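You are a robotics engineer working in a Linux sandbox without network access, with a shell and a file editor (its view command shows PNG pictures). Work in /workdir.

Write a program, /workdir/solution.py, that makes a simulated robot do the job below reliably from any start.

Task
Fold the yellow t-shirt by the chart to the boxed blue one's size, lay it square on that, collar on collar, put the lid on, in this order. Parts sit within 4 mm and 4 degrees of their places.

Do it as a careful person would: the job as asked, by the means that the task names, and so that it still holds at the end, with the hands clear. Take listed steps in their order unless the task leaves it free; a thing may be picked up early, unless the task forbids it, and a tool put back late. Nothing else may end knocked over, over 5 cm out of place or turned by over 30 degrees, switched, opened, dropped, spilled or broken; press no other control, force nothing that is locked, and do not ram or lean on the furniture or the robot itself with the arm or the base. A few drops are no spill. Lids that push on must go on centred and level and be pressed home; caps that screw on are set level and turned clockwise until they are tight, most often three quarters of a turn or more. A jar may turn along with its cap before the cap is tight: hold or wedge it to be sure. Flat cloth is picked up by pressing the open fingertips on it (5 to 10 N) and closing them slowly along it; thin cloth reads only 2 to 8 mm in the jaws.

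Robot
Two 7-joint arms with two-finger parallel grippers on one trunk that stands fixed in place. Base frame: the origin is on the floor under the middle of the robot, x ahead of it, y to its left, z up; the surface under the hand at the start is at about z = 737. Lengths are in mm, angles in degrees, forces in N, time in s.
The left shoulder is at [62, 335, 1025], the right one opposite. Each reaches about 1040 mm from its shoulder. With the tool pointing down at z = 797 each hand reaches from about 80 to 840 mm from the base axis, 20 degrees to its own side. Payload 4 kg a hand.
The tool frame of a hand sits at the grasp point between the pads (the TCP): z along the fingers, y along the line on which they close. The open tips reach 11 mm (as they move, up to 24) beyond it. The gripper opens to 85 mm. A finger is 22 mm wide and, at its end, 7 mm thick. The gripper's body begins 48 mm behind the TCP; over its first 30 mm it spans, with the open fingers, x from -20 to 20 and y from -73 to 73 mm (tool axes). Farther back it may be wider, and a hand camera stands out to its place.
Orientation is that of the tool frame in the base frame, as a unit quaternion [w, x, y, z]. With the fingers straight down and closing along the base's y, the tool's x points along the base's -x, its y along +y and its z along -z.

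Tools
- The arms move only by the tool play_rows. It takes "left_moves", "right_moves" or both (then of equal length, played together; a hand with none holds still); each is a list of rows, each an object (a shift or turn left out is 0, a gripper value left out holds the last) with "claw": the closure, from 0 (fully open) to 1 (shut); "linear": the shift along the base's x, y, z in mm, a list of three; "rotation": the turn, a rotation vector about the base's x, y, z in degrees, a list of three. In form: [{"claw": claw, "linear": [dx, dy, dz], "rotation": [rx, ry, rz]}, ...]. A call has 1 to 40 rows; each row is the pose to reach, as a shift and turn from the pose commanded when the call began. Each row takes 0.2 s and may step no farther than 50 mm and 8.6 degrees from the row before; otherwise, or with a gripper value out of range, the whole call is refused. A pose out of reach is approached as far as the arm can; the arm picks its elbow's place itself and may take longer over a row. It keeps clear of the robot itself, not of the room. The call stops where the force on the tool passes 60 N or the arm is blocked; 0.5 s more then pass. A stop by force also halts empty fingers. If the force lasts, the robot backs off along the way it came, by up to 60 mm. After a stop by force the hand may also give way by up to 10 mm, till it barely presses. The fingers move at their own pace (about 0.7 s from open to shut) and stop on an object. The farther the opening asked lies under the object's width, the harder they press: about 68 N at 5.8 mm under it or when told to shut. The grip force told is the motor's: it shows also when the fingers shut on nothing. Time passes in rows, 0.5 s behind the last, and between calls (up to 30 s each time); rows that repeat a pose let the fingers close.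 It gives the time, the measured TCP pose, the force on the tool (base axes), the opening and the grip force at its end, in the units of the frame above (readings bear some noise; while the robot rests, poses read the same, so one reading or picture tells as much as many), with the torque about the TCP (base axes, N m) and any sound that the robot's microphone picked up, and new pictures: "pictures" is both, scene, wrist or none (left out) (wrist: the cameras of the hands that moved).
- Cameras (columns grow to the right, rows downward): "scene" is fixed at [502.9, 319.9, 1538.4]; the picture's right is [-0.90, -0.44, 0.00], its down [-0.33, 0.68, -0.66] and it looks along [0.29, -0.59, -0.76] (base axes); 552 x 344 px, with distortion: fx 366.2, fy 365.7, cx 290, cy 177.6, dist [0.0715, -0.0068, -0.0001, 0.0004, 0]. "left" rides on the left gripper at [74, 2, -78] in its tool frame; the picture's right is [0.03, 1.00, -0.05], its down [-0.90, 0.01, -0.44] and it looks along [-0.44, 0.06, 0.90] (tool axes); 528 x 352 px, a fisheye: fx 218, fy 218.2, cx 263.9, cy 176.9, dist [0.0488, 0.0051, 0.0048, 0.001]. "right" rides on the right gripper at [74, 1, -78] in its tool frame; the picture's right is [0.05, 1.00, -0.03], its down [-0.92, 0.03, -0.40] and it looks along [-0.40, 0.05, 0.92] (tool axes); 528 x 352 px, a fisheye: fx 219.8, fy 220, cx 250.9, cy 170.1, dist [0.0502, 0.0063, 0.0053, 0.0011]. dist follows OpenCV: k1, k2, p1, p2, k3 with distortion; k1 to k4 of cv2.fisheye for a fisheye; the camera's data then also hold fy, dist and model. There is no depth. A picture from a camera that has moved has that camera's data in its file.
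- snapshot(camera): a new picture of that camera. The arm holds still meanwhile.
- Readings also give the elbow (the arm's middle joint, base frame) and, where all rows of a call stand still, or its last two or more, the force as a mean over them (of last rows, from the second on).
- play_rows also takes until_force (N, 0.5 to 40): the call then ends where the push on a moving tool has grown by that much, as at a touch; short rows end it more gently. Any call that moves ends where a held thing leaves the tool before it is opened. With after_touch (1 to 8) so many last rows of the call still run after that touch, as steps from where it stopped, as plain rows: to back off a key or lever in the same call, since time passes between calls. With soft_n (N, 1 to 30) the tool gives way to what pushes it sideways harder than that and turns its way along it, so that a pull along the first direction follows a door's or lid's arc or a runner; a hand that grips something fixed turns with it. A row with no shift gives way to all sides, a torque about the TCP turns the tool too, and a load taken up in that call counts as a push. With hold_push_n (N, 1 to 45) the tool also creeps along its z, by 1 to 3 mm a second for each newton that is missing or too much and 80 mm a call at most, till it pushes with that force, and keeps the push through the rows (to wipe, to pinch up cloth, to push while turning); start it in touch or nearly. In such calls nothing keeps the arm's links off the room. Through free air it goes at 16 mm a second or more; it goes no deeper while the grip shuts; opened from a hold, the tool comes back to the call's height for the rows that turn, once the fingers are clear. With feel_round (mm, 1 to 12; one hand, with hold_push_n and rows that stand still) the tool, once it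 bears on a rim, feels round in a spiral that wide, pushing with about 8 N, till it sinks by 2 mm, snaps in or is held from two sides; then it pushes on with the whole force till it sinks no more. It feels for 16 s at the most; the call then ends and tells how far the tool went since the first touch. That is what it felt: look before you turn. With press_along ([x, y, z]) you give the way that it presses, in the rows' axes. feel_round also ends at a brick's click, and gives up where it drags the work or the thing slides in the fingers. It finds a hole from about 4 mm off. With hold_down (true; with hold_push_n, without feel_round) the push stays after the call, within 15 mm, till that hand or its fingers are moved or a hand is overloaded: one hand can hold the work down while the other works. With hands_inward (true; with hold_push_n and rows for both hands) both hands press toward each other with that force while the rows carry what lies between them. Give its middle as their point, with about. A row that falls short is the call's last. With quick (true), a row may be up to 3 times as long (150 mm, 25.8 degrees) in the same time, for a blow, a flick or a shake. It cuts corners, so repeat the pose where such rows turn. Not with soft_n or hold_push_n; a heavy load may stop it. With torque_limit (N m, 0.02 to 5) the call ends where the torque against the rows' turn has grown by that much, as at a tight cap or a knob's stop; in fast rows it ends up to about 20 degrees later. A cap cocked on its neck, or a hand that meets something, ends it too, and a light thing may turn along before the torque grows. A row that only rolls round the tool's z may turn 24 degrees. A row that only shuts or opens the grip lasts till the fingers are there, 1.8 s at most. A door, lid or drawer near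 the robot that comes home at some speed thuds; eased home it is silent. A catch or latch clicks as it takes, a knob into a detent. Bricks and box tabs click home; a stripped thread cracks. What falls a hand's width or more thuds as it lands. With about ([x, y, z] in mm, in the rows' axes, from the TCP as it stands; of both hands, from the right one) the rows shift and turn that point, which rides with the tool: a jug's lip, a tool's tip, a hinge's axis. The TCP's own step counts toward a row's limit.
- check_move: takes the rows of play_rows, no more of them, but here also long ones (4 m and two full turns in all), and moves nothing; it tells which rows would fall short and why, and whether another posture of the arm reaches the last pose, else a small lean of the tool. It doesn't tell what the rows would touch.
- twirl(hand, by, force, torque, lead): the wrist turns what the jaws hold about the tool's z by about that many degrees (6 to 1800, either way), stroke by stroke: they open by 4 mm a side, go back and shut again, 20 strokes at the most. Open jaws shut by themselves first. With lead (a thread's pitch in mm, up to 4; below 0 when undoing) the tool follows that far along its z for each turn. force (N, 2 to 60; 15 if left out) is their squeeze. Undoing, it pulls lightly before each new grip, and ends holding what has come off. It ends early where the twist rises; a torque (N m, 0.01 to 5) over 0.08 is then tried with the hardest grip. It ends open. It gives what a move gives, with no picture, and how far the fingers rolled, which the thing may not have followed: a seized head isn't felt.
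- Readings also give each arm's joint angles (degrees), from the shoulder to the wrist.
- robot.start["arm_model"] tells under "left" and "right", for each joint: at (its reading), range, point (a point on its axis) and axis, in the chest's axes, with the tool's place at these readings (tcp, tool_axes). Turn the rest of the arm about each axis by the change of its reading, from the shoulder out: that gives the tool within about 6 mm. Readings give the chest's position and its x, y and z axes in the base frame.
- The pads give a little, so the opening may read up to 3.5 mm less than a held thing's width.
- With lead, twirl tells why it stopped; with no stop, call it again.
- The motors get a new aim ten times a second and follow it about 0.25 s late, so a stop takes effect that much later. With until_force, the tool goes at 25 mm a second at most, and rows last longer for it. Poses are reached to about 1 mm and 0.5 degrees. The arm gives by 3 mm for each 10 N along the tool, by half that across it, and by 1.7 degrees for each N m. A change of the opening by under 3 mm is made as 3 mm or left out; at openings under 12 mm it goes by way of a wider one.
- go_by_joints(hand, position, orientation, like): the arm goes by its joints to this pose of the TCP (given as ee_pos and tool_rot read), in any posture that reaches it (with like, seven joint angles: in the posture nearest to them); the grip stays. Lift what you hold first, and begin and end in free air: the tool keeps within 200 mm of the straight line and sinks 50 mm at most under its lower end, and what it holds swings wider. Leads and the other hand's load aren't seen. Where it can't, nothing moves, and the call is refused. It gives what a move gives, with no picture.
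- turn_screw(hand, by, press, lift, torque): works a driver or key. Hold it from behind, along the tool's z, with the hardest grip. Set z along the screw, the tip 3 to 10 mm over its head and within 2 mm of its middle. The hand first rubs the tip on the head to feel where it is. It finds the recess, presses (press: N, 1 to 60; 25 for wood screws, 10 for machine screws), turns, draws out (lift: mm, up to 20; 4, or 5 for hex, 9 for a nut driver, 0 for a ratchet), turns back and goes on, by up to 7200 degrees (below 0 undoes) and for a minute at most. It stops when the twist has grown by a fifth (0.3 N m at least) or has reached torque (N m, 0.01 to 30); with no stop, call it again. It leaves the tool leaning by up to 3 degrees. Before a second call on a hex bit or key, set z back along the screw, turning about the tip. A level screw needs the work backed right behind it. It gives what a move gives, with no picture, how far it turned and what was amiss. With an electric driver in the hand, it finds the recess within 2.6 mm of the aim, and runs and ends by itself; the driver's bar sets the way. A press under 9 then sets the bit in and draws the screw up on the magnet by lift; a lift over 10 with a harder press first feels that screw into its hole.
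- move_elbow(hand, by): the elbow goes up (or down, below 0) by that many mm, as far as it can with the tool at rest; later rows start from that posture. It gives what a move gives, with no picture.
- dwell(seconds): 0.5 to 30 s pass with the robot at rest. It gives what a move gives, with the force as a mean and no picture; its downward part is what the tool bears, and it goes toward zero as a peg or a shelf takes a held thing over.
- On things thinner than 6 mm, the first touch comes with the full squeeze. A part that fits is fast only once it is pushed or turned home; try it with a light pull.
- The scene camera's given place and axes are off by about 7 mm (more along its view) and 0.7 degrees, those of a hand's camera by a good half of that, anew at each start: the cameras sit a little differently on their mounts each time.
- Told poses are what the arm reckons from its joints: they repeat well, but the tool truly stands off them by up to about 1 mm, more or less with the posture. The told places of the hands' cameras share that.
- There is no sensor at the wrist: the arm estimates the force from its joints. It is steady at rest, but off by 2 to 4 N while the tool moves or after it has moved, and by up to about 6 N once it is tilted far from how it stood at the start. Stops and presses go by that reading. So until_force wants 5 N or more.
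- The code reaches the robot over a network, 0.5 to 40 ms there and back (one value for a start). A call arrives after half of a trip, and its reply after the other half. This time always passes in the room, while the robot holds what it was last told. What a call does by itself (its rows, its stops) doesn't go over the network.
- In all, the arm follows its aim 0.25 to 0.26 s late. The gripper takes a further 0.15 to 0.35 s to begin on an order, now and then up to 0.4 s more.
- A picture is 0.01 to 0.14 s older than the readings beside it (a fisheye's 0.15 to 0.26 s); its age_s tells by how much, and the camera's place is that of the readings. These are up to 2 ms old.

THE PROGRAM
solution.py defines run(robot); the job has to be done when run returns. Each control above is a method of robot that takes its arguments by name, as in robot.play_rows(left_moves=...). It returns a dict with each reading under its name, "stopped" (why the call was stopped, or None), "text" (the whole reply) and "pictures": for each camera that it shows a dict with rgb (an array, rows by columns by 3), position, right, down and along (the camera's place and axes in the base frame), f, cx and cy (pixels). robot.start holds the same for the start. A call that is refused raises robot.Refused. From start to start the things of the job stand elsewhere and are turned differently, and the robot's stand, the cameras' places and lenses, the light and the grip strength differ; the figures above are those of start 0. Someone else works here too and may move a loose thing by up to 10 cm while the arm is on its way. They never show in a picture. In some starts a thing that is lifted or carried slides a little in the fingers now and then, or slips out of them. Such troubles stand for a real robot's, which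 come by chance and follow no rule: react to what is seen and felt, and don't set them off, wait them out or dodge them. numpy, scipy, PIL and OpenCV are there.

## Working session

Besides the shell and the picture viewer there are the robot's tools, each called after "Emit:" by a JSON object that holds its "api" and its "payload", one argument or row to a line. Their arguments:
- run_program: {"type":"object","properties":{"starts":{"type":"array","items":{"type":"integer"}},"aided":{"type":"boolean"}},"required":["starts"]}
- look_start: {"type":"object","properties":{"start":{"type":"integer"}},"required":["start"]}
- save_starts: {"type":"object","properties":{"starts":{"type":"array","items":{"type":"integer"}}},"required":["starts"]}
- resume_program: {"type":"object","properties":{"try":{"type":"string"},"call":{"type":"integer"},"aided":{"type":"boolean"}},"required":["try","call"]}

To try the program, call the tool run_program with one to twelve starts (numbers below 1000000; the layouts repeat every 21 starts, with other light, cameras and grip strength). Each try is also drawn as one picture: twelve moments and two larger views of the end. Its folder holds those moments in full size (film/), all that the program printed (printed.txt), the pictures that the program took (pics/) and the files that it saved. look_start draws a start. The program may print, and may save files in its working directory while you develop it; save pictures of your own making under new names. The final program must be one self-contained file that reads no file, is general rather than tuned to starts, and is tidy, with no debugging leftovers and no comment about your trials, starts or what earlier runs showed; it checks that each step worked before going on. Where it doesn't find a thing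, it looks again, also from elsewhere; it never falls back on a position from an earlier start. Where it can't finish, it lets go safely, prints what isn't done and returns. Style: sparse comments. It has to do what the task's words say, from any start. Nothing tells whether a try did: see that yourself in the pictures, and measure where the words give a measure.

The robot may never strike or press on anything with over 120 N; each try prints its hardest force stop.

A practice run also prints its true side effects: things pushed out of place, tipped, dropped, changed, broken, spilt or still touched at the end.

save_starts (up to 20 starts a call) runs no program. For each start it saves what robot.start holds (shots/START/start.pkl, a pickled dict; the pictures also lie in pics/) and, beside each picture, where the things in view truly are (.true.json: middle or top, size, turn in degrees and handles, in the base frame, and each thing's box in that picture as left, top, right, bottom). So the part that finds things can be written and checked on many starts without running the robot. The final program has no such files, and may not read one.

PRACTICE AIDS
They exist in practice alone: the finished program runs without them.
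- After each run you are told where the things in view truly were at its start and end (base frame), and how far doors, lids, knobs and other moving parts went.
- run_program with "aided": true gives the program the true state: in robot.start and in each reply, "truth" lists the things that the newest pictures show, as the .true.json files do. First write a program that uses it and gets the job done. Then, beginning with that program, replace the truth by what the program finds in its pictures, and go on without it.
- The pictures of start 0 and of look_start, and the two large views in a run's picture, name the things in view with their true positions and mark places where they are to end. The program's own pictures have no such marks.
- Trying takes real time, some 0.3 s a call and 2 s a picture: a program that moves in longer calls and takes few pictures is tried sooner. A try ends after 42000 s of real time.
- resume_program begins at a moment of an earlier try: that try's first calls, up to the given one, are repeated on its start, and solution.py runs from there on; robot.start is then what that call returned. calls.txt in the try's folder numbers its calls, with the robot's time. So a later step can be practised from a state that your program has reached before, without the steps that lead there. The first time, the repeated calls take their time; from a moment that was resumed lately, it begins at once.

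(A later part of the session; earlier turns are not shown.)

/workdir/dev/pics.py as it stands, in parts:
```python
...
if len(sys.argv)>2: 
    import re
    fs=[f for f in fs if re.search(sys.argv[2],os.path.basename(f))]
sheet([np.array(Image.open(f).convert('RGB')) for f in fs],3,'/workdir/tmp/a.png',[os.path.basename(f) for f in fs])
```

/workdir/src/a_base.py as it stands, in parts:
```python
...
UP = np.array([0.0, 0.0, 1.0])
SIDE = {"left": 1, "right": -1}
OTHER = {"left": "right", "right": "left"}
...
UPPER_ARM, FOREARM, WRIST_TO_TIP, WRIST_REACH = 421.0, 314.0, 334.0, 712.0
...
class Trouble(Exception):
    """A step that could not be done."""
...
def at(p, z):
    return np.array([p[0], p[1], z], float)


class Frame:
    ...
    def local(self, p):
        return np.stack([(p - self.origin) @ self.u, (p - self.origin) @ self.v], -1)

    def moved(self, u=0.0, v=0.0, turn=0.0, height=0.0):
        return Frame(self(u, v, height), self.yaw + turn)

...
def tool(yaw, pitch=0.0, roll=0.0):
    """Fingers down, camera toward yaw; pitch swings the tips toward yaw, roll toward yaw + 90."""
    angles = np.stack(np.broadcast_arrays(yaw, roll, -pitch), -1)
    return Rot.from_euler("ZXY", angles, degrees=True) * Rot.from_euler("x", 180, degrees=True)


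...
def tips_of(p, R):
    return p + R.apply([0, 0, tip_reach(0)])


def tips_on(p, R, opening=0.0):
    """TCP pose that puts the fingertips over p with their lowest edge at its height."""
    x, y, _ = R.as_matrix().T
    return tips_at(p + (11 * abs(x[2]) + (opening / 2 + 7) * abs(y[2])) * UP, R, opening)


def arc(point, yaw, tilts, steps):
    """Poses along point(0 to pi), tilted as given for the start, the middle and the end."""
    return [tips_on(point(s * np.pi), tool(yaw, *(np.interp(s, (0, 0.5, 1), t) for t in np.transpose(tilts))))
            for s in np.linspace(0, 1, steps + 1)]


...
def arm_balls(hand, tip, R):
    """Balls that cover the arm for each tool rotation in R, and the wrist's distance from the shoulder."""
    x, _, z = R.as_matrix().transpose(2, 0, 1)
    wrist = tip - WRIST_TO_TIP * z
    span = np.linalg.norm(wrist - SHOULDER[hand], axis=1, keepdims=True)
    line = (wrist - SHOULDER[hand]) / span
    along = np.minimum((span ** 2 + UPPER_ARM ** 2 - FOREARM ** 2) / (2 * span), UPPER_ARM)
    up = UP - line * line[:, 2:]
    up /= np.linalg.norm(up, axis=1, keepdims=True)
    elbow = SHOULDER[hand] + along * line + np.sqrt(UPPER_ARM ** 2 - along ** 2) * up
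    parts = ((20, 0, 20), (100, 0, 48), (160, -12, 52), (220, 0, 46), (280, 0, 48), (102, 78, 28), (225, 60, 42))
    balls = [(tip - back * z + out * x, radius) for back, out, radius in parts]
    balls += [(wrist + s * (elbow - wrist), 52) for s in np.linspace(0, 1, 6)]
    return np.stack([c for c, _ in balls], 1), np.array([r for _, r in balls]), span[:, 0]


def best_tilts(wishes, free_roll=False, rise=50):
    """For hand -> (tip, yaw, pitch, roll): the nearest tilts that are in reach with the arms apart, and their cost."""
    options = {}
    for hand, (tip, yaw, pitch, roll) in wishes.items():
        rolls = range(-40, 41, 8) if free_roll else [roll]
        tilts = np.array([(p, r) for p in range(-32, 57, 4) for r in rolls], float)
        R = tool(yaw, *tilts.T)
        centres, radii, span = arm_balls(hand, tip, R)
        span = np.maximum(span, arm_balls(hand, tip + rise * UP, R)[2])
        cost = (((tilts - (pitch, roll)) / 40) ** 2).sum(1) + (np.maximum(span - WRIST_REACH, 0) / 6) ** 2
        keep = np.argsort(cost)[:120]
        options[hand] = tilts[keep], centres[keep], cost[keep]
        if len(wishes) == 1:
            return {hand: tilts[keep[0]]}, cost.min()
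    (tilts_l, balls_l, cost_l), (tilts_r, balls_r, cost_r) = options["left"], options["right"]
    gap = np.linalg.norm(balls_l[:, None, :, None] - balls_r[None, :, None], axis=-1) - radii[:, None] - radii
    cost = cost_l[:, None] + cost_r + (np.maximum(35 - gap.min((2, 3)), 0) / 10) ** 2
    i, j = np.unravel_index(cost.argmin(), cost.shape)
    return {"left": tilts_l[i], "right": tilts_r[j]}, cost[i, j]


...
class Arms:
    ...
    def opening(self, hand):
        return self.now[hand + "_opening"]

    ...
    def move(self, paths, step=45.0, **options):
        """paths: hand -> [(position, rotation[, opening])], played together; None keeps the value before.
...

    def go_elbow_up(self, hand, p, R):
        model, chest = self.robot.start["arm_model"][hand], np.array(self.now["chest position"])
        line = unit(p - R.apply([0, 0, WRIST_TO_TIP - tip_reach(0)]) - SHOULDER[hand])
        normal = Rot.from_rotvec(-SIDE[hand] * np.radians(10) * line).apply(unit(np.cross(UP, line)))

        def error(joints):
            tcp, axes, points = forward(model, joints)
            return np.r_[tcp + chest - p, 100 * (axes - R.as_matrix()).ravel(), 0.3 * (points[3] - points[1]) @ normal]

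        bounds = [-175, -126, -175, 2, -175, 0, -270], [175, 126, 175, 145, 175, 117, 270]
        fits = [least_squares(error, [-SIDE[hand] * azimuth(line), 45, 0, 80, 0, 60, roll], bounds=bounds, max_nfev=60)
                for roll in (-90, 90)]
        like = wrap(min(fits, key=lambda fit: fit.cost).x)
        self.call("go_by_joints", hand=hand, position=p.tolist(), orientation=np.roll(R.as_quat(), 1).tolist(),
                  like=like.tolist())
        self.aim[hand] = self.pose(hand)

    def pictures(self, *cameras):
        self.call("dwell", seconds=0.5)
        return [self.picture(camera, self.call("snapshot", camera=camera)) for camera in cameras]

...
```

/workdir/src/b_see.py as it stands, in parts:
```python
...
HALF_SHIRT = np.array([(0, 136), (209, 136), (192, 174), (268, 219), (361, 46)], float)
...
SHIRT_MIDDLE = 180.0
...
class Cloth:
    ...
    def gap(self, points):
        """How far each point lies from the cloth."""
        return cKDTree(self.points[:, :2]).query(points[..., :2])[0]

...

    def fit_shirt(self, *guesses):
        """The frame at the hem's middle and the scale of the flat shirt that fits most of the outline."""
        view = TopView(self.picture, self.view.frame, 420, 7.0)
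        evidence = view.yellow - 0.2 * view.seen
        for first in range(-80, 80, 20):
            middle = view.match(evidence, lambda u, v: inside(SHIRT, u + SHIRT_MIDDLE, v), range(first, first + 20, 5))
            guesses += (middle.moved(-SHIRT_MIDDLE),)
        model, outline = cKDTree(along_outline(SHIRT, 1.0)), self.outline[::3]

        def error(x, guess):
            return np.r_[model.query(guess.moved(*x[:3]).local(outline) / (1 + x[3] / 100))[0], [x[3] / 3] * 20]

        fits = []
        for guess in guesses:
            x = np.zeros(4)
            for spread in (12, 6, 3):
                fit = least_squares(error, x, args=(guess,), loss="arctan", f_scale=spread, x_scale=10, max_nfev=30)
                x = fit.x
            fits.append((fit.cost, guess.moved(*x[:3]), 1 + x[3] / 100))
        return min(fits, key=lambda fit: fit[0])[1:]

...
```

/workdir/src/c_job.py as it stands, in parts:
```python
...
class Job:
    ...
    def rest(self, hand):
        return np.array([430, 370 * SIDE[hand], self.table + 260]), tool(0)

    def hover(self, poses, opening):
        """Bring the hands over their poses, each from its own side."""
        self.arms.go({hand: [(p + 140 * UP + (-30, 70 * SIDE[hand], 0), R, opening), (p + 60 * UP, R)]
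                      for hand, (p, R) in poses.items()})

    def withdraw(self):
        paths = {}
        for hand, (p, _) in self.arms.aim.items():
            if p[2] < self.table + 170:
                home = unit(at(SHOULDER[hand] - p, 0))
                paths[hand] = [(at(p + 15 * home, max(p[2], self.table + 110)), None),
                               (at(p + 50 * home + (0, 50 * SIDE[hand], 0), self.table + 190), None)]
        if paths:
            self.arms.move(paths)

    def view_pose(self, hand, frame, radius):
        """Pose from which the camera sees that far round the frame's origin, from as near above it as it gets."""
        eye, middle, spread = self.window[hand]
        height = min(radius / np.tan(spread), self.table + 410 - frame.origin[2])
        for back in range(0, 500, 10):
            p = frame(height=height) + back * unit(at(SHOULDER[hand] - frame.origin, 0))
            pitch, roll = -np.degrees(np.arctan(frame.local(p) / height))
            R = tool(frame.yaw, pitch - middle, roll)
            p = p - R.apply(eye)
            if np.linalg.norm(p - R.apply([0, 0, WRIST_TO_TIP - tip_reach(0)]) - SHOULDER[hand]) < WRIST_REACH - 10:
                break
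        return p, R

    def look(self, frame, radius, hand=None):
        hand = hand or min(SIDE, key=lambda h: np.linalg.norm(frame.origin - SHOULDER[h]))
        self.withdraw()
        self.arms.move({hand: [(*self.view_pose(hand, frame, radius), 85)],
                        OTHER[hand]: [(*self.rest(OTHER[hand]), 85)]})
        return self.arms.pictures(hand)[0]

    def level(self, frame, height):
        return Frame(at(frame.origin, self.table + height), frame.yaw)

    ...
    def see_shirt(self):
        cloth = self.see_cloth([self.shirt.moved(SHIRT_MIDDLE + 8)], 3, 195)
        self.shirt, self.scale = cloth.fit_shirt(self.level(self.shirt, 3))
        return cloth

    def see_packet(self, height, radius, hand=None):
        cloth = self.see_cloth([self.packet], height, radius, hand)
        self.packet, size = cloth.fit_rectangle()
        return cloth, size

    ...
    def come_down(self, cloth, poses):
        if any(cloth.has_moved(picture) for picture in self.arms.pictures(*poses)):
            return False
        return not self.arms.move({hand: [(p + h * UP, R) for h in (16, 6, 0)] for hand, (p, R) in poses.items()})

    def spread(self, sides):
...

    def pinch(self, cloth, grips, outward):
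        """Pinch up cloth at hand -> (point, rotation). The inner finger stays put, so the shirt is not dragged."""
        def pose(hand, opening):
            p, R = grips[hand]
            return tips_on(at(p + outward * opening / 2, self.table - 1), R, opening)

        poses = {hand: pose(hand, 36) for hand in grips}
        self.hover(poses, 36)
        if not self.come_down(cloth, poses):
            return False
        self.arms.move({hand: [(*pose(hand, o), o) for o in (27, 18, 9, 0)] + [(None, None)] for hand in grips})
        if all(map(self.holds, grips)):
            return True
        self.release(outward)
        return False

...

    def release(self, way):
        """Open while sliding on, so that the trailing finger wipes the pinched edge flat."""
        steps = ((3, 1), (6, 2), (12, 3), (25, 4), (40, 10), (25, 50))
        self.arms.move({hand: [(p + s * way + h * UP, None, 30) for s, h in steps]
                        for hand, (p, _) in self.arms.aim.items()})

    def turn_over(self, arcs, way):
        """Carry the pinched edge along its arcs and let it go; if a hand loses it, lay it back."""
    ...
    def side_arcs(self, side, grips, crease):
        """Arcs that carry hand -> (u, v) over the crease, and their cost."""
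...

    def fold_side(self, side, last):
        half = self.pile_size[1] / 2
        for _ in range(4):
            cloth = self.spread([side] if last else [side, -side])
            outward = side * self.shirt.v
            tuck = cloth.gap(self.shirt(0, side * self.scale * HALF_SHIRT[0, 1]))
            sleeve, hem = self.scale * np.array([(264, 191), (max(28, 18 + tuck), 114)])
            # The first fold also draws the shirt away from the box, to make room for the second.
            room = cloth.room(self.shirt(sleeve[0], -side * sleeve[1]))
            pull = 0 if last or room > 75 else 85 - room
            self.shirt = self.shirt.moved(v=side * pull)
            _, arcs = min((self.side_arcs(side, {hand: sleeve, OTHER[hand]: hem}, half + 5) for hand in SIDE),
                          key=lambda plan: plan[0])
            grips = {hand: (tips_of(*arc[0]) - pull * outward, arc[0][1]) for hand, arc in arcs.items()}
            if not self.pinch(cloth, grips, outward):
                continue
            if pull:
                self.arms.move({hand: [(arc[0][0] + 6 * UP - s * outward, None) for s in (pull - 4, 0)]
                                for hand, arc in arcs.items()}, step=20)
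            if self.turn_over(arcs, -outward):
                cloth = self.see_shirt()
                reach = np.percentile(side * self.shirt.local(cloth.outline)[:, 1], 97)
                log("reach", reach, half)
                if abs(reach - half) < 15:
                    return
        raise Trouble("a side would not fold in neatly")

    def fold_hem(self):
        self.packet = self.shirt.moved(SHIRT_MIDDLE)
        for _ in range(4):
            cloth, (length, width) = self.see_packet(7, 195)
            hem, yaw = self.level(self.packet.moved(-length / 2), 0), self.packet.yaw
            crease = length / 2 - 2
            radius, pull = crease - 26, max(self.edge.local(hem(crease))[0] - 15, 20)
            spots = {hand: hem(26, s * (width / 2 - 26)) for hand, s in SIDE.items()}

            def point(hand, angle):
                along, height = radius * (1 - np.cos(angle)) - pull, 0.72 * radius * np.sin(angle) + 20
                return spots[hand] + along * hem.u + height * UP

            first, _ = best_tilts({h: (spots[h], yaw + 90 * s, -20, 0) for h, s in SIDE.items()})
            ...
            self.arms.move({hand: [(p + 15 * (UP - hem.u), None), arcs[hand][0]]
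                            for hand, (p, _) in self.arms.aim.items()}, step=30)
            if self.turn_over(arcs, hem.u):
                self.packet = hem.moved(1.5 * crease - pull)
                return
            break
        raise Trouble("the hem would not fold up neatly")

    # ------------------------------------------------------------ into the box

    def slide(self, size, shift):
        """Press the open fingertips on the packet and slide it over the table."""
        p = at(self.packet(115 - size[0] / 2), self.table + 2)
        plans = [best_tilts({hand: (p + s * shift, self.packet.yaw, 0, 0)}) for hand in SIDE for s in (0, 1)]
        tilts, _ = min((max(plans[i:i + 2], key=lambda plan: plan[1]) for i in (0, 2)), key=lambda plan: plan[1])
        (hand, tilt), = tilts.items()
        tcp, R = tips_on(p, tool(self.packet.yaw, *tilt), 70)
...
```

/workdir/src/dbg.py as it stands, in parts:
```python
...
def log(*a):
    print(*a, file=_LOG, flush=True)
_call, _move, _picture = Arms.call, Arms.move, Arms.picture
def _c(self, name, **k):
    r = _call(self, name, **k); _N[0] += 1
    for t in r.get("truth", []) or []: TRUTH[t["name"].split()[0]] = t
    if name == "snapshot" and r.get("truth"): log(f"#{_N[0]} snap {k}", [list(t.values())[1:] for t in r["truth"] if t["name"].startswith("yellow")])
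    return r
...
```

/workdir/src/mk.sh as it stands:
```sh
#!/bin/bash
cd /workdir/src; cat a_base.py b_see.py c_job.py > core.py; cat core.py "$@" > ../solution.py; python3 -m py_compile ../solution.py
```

View /workdir/tmp/a.png

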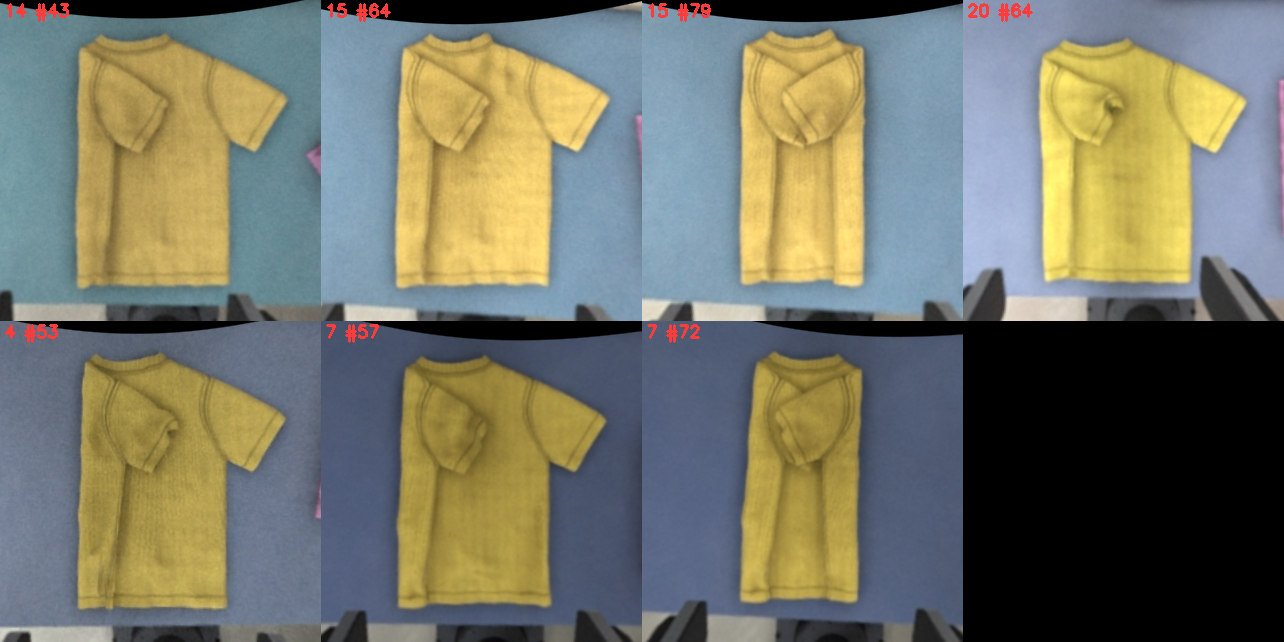

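```bash
cd /workdir/src && cat > ed.py <<'E'
def edit(path, *pairs):
    s = open('/workdir/src/' + path).read()
    for a, b in zip(pairs[::2], pairs[1::2]):
        if isinstance(a, tuple):
            i = s.index(a[0]); j = s.index(a[1], i) if a[1] else len(s); s = s[:i] + b + s[j:]
        else:
            assert s.count(a) == 1, (s.count(a), a); s = s.replace(a, b)
    open('/workdir/src/' + path, 'w').write(s)
E
python3 - <<'E'
from ed import edit
edit('a_base.py',
'"""Balls that cover the arm for each tool rotation in R, and the wrist\'s distance from the shoulder."""',
'"""For each tool rotation in R: balls that cover the arm, and a cost for stretching the elbow or the wrist."""',
'''    return np.stack([c for c, _ in balls], 1), np.array([r for _, r in balls]), span[:, 0]
''','''    bend = np.degrees(np.arcsin((np.cross(z, wrist - elbow) * np.cross(line, up)).sum(1) / (FOREARM + 1)).clip(-1, 1))
    strain = ((span[:, 0] - WRIST_REACH).clip(0) / 6) ** 2 + ((18 - bend).clip(0) / 14) ** 2
    return np.stack([c for c, _ in balls], 1), np.array([r for _, r in balls]), strain
'''.replace("np.degrees(np.arcsin((np.cross(z, wrist - elbow) * np.cross(line, up)).sum(1) / (FOREARM + 1)).clip(-1, 1))","np.degrees((np.cross(z, wrist - elbow) * np.cross(line, up)).sum(1) / FOREARM)"),
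('        centres, radii, span = arm_balls','        keep = np.argsort'),
'''        centres, radii, strain = arm_balls(hand, tip, R)
        cost = (((tilts - (pitch, roll)) / 40) ** 2).sum(1) + np.maximum(strain, arm_balls(hand, tip + rise * UP, R)[2])
''',
'''    def go_elbow_up(''','''    def is_twisted(self, hand):
        joints = self.now[hand + "_joint angles"]
        return joints[5] < 0 or abs(joints[4]) > 100

    def go_elbow_up(''')
edit('b_see.py',
'''    def fit_shirt(self, *guesses):
        """The frame at the hem's middle and the scale of the flat shirt that fits most of the outline."""
''','''    def fit_shirt(self, expected=None):
        """The frame at the hem's middle and the scale of the flat shirt that fits most of the outline."""
        guesses = [expected] if expected else []
''','guesses += (middle.moved(-SHIRT_MIDDLE),)','guesses.append(middle.moved(-SHIRT_MIDDLE))',
'fits.append((fit.cost, guess','fits.append((fit.cost - len(outline) * (guess is expected), guess')
edit('c_job.py',
('        self.withdraw()\n        self.arms.move({hand: [(*self.view_pose','        return self.arms.pictures(hand)[0]'),
'''        self.travel({hand: self.view_pose(hand, frame, radius)})
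''',
'''    def view_pose(''','''    def travel(self, poses):
        """Take the empty hands high over the table to their poses; a hand with none goes to rest."""
        self.withdraw()
        paths = {hand: [(*poses.get(hand, self.rest(hand)), 85)] for hand in SIDE}
        self.arms.move(paths)
        twisted = list(filter(self.arms.is_twisted, SIDE))
        for hand in twisted:
            self.arms.go_elbow_up(hand, *self.rest(hand))
        if twisted:
            self.arms.move(paths)

    def view_pose(''',
'''for hand, (p, R) in poses.items()})

    def spread''','''for hand, (p, R) in poses.items()})

    def spread''',
'''        return not self.arms.move({hand: [(p + h * UP, R) for h in (16, 6, 0)] for hand, (p, R) in poses.items()})
''','''        self.arms.move({hand: [pose] for hand, pose in poses.items()}, until_force=25)
        return all(self.arms.pose(hand)[0][2] < p[2] + 12 for hand, (p, _) in poses.items())
''',
('    def pinch(','    def release('),
'''    def pinch(self, cloth, grips, outward, span):
        """Pinch up cloth at hand -> (point, rotation). The inner finger stays put, so the shirt is not dragged."""
        def pose(hand, opening):
            p, R = grips[hand]
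            return tips_on(at(p + outward * opening / 2, self.table - 2.5), R, opening)

        poses = {hand: pose(hand, span) for hand in grips}
        self.hover(poses, span)
        if not self.come_down(cloth, poses):
            return False
        openings = np.linspace(span, 0, 5)[1:]
        self.arms.move({hand: [(*pose(hand, o), o) for o in openings] + [(None, None)] for hand in grips})
        if all(map(self.holds, grips)):
            return True
        self.release(outward)
        return False

    def holds(self, hand):
        return self.arms.opening(hand) > 0.1

''',
'''        steps = ((3, 1), (6, 2), (12, 3), (25, 4), (40, 10), (25, 50))
        self.arms.move({hand: [(p + s * way + h * UP, None, 30) for s, h in steps]
                        for hand, (p, _) in self.arms.aim.items()})
''','''        paths = {}
        for hand, (p, R) in self.arms.aim.items():
            p = at(p, max(p[2], tips_on(at(p, self.table + 6), R)[0][2]))
            steps = ((3, 1), (6, 2), (12, 3), (25, 4), (46, 9), (30, 50))
            paths[hand] = [(p + along * way + height * UP, R, 30) for along, height in steps]
        self.arms.move(paths)
''',
('    def fold_side(','    # ------------------------------------------------------------ into the box'),
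'''    def fold_side(self, side, last):
        half = self.pile_size[1] / 2
        for tries in range(4):
            cloth = self.spread([side] if last else [side, -side])
            outward = side * self.shirt.v
            tuck = cloth.gap(self.shirt(0, side * self.scale * HALF_SHIRT[0, 1]))
            sleeve, hem = self.scale * np.array([(266, 181), (max(36, 24 + tuck), 109)]) - (0, 3 * tries)
            # The first fold also draws the shirt away from the box, to make room for the second.
            room = cloth.room(self.shirt(sleeve[0], -side * sleeve[1]))
            pull = 0 if last or room > 80 else 92 - room
            self.shirt = self.shirt.moved(v=side * pull)
            _, arcs = min((self.side_arcs(side, {hand: sleeve, OTHER[hand]: hem}, half - 1) for hand in SIDE),
                          key=lambda plan: plan[0])
            grips = {hand: (tips_of(*poses[0]) - pull * outward, poses[0][1]) for hand, poses in arcs.items()}
            if not self.pinch(cloth, grips, outward, 46):
                continue
            if pull:
                self.arms.move({hand: [(poses[0][0] + 8 * UP - s * outward, None) for s in (pull - 4, 0)]
                                for hand, poses in arcs.items()}, step=20)
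            if not self.turn_over(arcs, -outward):
                continue
            if last:
                self.packet = self.shirt.moved(SHIRT_MIDDLE)
                reach = self.see_packet(7, 200)[1][1] / 2
            else:
                outline = self.see_shirt().outline
                reach = np.percentile(side * self.shirt.local(outline)[:, 1], 90)
            log("reach", reach, half)
            if abs(reach - half) < 16:
                return
        raise Trouble("a side would not fold in neatly")

    def hem_arcs(self, hem, spots, radius, pull):
        """Arcs that carry the hem up to the collar once the strip is drawn nearer by pull, and their cost."""
        def point(hand, angle):
            along, height = radius * (1 - np.cos(angle)) - pull, 0.72 * radius * np.sin(angle) + 20
            return spots[hand] + along * hem.u + height * UP

        yaws = {hand: hem.yaw + 90 * side for hand, side in SIDE.items()}
        first, cost = best_tilts({h: (point(h, 0), yaws[h], -16, 0) for h in SIDE}, True, 0)
        last, more = best_tilts({h: (point(h, np.pi) + 35 * hem.u, yaws[h], -16, 32 * SIDE[h]) for h in SIDE}, True)
        middle, _ = best_tilts({h: (point(h, np.pi / 2), yaws[h], *first[h]) for h in SIDE}, True, 0)
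        log("hem", pull, first, middle, last, cost, _, more)
        return cost + more, pull, {h: arc(partial(point, h), yaws[h], (first[h], middle[h], last[h]), 12) for h in SIDE}

    def fold_hem(self):
        for _ in range(4):
            cloth, (length, width) = self.see_packet(7, 200)
            hem, crease = self.level(self.packet.moved(-length / 2), 0), length / 2 - 2
            spots = {hand: hem(28, side * (width / 2 - 26)) for hand, side in SIDE.items()}
            most = max(self.edge.local(hem(crease))[0] - 15, 95)
            _, pull, arcs = min((self.hem_arcs(hem, spots, crease - 28, most - less) for less in (75, 40, 0)),
                                key=lambda plan: plan[0])
            tilts, _ = best_tilts({hand: (spots[hand], hem.yaw + 90 * side, -12, 0) for hand, side in SIDE.items()})
            grips = {hand: (spots[hand], tool(hem.yaw + 90 * side, *tilts[hand])) for hand, side in SIDE.items()}
            log("hem pinch", tilts, _, pull)
            if not self.pinch(cloth, grips, -hem.u, 40):
                continue
            self.arms.move({hand: [(p + 15 * (UP - hem.u), None), arcs[hand][0]]
                            for hand, (p, _) in self.arms.aim.items()}, step=30)
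            if self.turn_over(arcs, hem.u):
                self.packet = hem.moved(1.5 * crease - pull)
                return
            break
        raise Trouble("the hem would not fold up neatly")

''')
edit('dbg.py','''    if name == "snapshot" and''','''    if name == "go_by_joints": log(f"#{_N[0]} JUMP", k["hand"], np.round(k["like"]), r[k["hand"] + "_joint angles"])
    if name == "snapshot" and''','''    print(*a, file=_LOG, flush=True)''','''    import re
    print(re.sub(r"(\\.\\d\\d)\\d+", r"\\1", " ".join(map(str, a))).replace("array", ""), file=_LOG, flush=True)''')
E
./mk.sh dbg.py
```

```text
(no output)
```

Emit:
{"api": "run_program", "payload": {
  "starts": [12,7,4,15,14,20],
  "aided": true
}}

```text
start 12: the program crashed; ended at 159 s after 91 calls; force stops 0; side effects: baby tee is still touched; picture: runs/018_start12/film.png
truly, at the start (base frame, mm): yellow baby t-shirt middle [737.0, 105.0, 752.0], its own corners (two of the hem, then the upper outer ends) [[552.0, -26.0, 752.0], [559.0, 243.0, 754.0], [830.0, 312.0, 753.0], [820.0, -107.0, 753.0]], the middle of its top edge [898.0, 101.0, 751.0], 100% lying open; white bow lid middle [736.0, -530.0, 803.0], turned -76.0 degrees
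truly, at the end (base frame, mm): yellow baby t-shirt middle [712.0, -128.0, 922.0], its own corners (two of the hem, then the upper outer ends) [[686.0, -145.0, 821.0], [747.0, -133.0, 825.0], [661.0, -130.0, 924.0], [783.0, -110.0, 919.0]], the middle of its top edge [700.0, -118.0, 834.0], 9% lying open; white bow lid middle [736.0, -530.0, 803.0], turned -76.0 degrees; folded blue baby t-shirt middle [751.0, -244.0, 766.0]; baby gift box middle [753.0, -243.0, 770.0], turned -86.0 degrees
Traceback (most recent call last):
  File "solution.py", line 994, in run
    job.lay_in()
    ~~~~~~~~~~^^
  File "solution.py", line 1035, in w
    r = fn(*a, **k); log(f"#{_N[0]} === {name} ->", r); return r
  File "solution.py", line 934, in lay_in
    self.arms.go({"right": [((p + over[0]) / 2, tool((self.packet.yaw + self.pile.yaw) / 2)), over]})
    ~~~~~~~~~~~~^^^^^^^^^^^^^^^^^^^^^^^^^^^^^^^^^^^^^^^^^^^^^^^^^^^^^^^^^^^^^^^^^^^^^^^^^^^^^^^^^^^^^
  File "solution.py", line 204, in go
    raise Trouble(stopped)
<run_path>.Trouble: a hand fell short

start 7: the program crashed; ended at 182 s after 106 calls; force stops 0; side effects: none; picture: runs/018_start7/film.png
truly, at the start (base frame, mm): yellow baby t-shirt middle [641.0, -327.0, 747.0], its own corners (two of the hem, then the upper outer ends) [[558.0, -255.0, 753.0], [571.0, -113.0, 748.0], [832.0, -215.0, 746.0], [577.0, -544.0, 746.0]], the middle of its top edge [765.0, -426.0, 745.0], 96% lying open; white bow lid middle [264.0, -776.0, 797.0], turned -130.0 degrees; folded blue baby t-shirt middle [395.0, -582.0, 760.0]; baby gift box middle [397.0, -583.0, 764.0], turned -127.0 degrees
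truly, at the end (base frame, mm): yellow baby t-shirt middle [391.0, -580.0, 783.0], its own corners (two of the hem, then the upper outer ends) [[473.0, -603.0, 781.0], [436.0, -662.0, 782.0], [428.0, -549.0, 783.0], [372.0, -633.0, 781.0]], the middle of its top edge [462.0, -642.0, 778.0], 28% lying open; white bow lid middle [264.0, -776.0, 797.0], turned -130.0 degrees; folded blue baby t-shirt middle [395.0, -582.0, 760.0]; baby gift box middle [397.0, -583.0, 764.0], turned -127.0 degrees
Traceback (most recent call last):
  File "solution.py", line 994, in run
    job.lay_in()
    ~~~~~~~~~~^^
  File "solution.py", line 1035, in w
    r = fn(*a, **k); log(f"#{_N[0]} === {name} ->", r); return r
  File "solution.py", line 944, in lay_in
    self.arms.go({"right": [(*pose(-5, 26), 25), (*pose(-13, 28), 45), pose(-23, 32), pose(-35, 45), pose(-55, 80)]}, step=20)
    ~~~~~~~~~~~~^^^^^^^^^^^^^^^^^^^^^^^^^^^^^^^^^^^^^^^^^^^^^^^^^^^^^^^^^^^^^^^^^^^^^^^^^^^^^^^^^^^^^^^^^^^^^^^^^^^^^^^^^^^^^^
  File "solution.py", line 204, in go
    raise Trouble(stopped)
<run_path>.Trouble: a hand fell short

start 4: the program crashed; ended at 90 s after 57 calls; force stops 1, the hardest at 67 N; side effects: none; picture: runs/018_start4/film.png
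truly, at the start (base frame, mm): yellow baby t-shirt middle [687.0, 188.0, 749.0], its own corners (two of the hem, then the upper outer ends) [[554.0, 56.0, 748.0], [493.0, 303.0, 750.0], [754.0, 404.0, 749.0], [790.0, -12.0, 749.0]], the middle of its top edge [846.0, 202.0, 748.0], 100% lying open; white bow lid middle [708.0, -449.0, 798.0], turned -107.0 degrees
truly, at the end (base frame, mm): yellow baby t-shirt middle [683.0, 156.0, 751.0], its own corners (two of the hem, then the upper outer ends) [[509.0, 44.0, 748.0], [504.0, 192.0, 765.0], [754.0, 138.0, 767.0], [780.0, -13.0, 748.0]], the middle of its top edge [841.0, 200.0, 748.0], 73% lying open; white bow lid middle [708.0, -449.0, 798.0], turned -107.0 degrees; folded blue baby t-shirt middle [748.0, -183.0, 763.0]; baby gift box middle [750.0, -182.0, 767.0], turned -95.0 degrees
Traceback (most recent call last):
  File "solution.py", line 991, in run
    job.fold_side(1, False)
    ~~~~~~~~~~~~~^^^^^^^^^^
  File "solution.py", line 1035, in w
    r = fn(*a, **k); log(f"#{_N[0]} === {name} ->", r); return r
  File "solution.py", line 828, in fold_side
    cloth = self.spread([side] if last else [side, -side])
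  File "solution.py", line 1035, in w
    r = fn(*a, **k); log(f"#{_N[0]} === {name} ->", r); return r
  File "solution.py", line 764, in spread
    self.stroke(cloth, goals[gaps.argmax()])
    ~~~~~~~~~~~^^^^^^^^^^^^^^^^^^^^^^^^^^^^^
  File "solution.py", line 1035, in w
    r = fn(*a, **k); log(f"#{_N[0]} === {name} ->", r); return r
  File "solution.py", line 739, in stroke
    self.hover(poses, 0)
    ~~~~~~~~~~^^^^^^^^^^
  File "solution.py", line 561, in hover
    self.arms.go({hand: [(p + 140 * UP + (-30, 70 * SIDE[hand], 0), R, opening), (p + 60 * UP, R)]
    ~~~~~~~~~~~~^^^^^^^^^^^^^^^^^^^^^^^^^^^^^^^^^^^^^^^^^^^^^^^^^^^^^^^^^^^^^^^^^^^^^^^^^^^^^^^^^^
  File "solution.py", line 204, in go
    raise Trouble(stopped)
<run_path>.Trouble: stopped in row 17 (left hand): the force on the tool passed its limit at 67 N (the readings are from after the stop) (hand on the other arm); the commanded pose is now the measured one

start 15: the program crashed; ended at 175 s after 101 calls; force stops 0; side effects: baby tee is still touched; picture: runs/018_start15/film.png
truly, at the start (base frame, mm): yellow baby t-shirt middle [705.0, 144.0, 735.0], its own corners (two of the hem, then the upper outer ends) [[534.0, -3.0, 733.0], [518.0, 266.0, 736.0], [787.0, 347.0, 734.0], [822.0, -30.0, 734.0]], the middle of its top edge [854.0, 142.0, 736.0], 98% lying open; white bow lid middle [735.0, -464.0, 784.0], turned -76.0 degrees
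truly, at the end (base frame, mm): yellow baby t-shirt middle [723.0, -130.0, 900.0], its own corners (two of the hem, then the upper outer ends) [[683.0, -138.0, 807.0], [740.0, -148.0, 804.0], [684.0, -118.0, 891.0], [750.0, -147.0, 893.0]], the middle of its top edge [737.0, -107.0, 820.0], 11% lying open; white bow lid middle [735.0, -464.0, 784.0], turned -76.0 degrees; folded blue baby t-shirt middle [693.0, -225.0, 748.0]; baby gift box middle [694.0, -223.0, 752.0], turned -76.0 degrees
Traceback (most recent call last):
  File "solution.py", line 994, in run
    job.lay_in()
    ~~~~~~~~~~^^
  File "solution.py", line 1035, in w
    r = fn(*a, **k); log(f"#{_N[0]} === {name} ->", r); return r
  File "solution.py", line 934, in lay_in
    self.arms.go({"right": [((p + over[0]) / 2, tool((self.packet.yaw + self.pile.yaw) / 2)), over]})
    ~~~~~~~~~~~~^^^^^^^^^^^^^^^^^^^^^^^^^^^^^^^^^^^^^^^^^^^^^^^^^^^^^^^^^^^^^^^^^^^^^^^^^^^^^^^^^^^^^
  File "solution.py", line 204, in go
    raise Trouble(stopped)
<run_path>.Trouble: a hand fell short

start 14: the program crashed; ended at 159 s after 90 calls; force stops 0; side effects: baby tee is still touched; picture: runs/018_start14/film.png
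truly, at the start (base frame, mm): yellow baby t-shirt middle [706.0, 53.0, 740.0], its own corners (two of the hem, then the upper outer ends) [[514.0, -68.0, 740.0], [534.0, 201.0, 742.0], [809.0, 256.0, 741.0], [778.0, -162.0, 741.0]], the middle of its top edge [866.0, 42.0, 739.0], 100% lying open; white bow lid middle [686.0, -591.0, 788.0], turned -79.0 degrees
truly, at the end (base frame, mm): yellow baby t-shirt middle [744.0, -243.0, 904.0], its own corners (two of the hem, then the upper outer ends) [[727.0, -229.0, 815.0], [756.0, -267.0, 813.0], [720.0, -207.0, 901.0], [782.0, -279.0, 893.0]], the middle of its top edge [742.0, -252.0, 816.0], 10% lying open; white bow lid middle [686.0, -591.0, 788.0], turned -79.0 degrees; folded blue baby t-shirt middle [642.0, -334.0, 754.0]; baby gift box middle [643.0, -332.0, 757.0], turned -58.0 degrees
Traceback (most recent call last):
  File "solution.py", line 994, in run
    job.lay_in()
    ~~~~~~~~~~^^
  File "solution.py", line 1035, in w
    r = fn(*a, **k); log(f"#{_N[0]} === {name} ->", r); return r
  File "solution.py", line 934, in lay_in
    self.arms.go({"right": [((p + over[0]) / 2, tool((self.packet.yaw + self.pile.yaw) / 2)), over]})
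    ~~~~~~~~~~~~^^^^^^^^^^^^^^^^^^^^^^^^^^^^^^^^^^^^^^^^^^^^^^^^^^^^^^^^^^^^^^^^^^^^^^^^^^^^^^^^^^^^^
  File "solution.py", line 204, in go
    raise Trouble(stopped)
<run_path>.Trouble: a hand fell short

start 20: the program ran to its end; ended at 236 s after 143 calls; force stops 0; side effects: none; picture: runs/018_start20/film.png
truly, at the start (base frame, mm): yellow baby t-shirt middle [643.0, -275.0, 751.0], its own corners (two of the hem, then the upper outer ends) [[425.0, -286.0, 749.0], [572.0, -61.0, 752.0], [671.0, -210.0, 761.0], [612.0, -495.0, 750.0]], the middle of its top edge [784.0, -356.0, 749.0], 92% lying open; white bow lid middle [276.0, -769.0, 799.0], turned -159.0 degrees; folded blue baby t-shirt middle [456.0, -555.0, 764.0]; baby gift box middle [458.0, -555.0, 768.0], turned -121.0 degrees
truly, at the end (base frame, mm): yellow baby t-shirt middle [449.0, -552.0, 787.0], its own corners (two of the hem, then the upper outer ends) [[537.0, -574.0, 782.0], [501.0, -628.0, 783.0], [489.0, -511.0, 790.0], [435.0, -598.0, 784.0]], the middle of its top edge [528.0, -603.0, 781.0], 25% lying open; white bow lid middle [459.0, -555.0, 803.0], turned -120.0 degrees; folded blue baby t-shirt middle [456.0, -555.0, 764.0]; baby gift box middle [459.0, -555.0, 768.0], turned -121.0 degrees
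```

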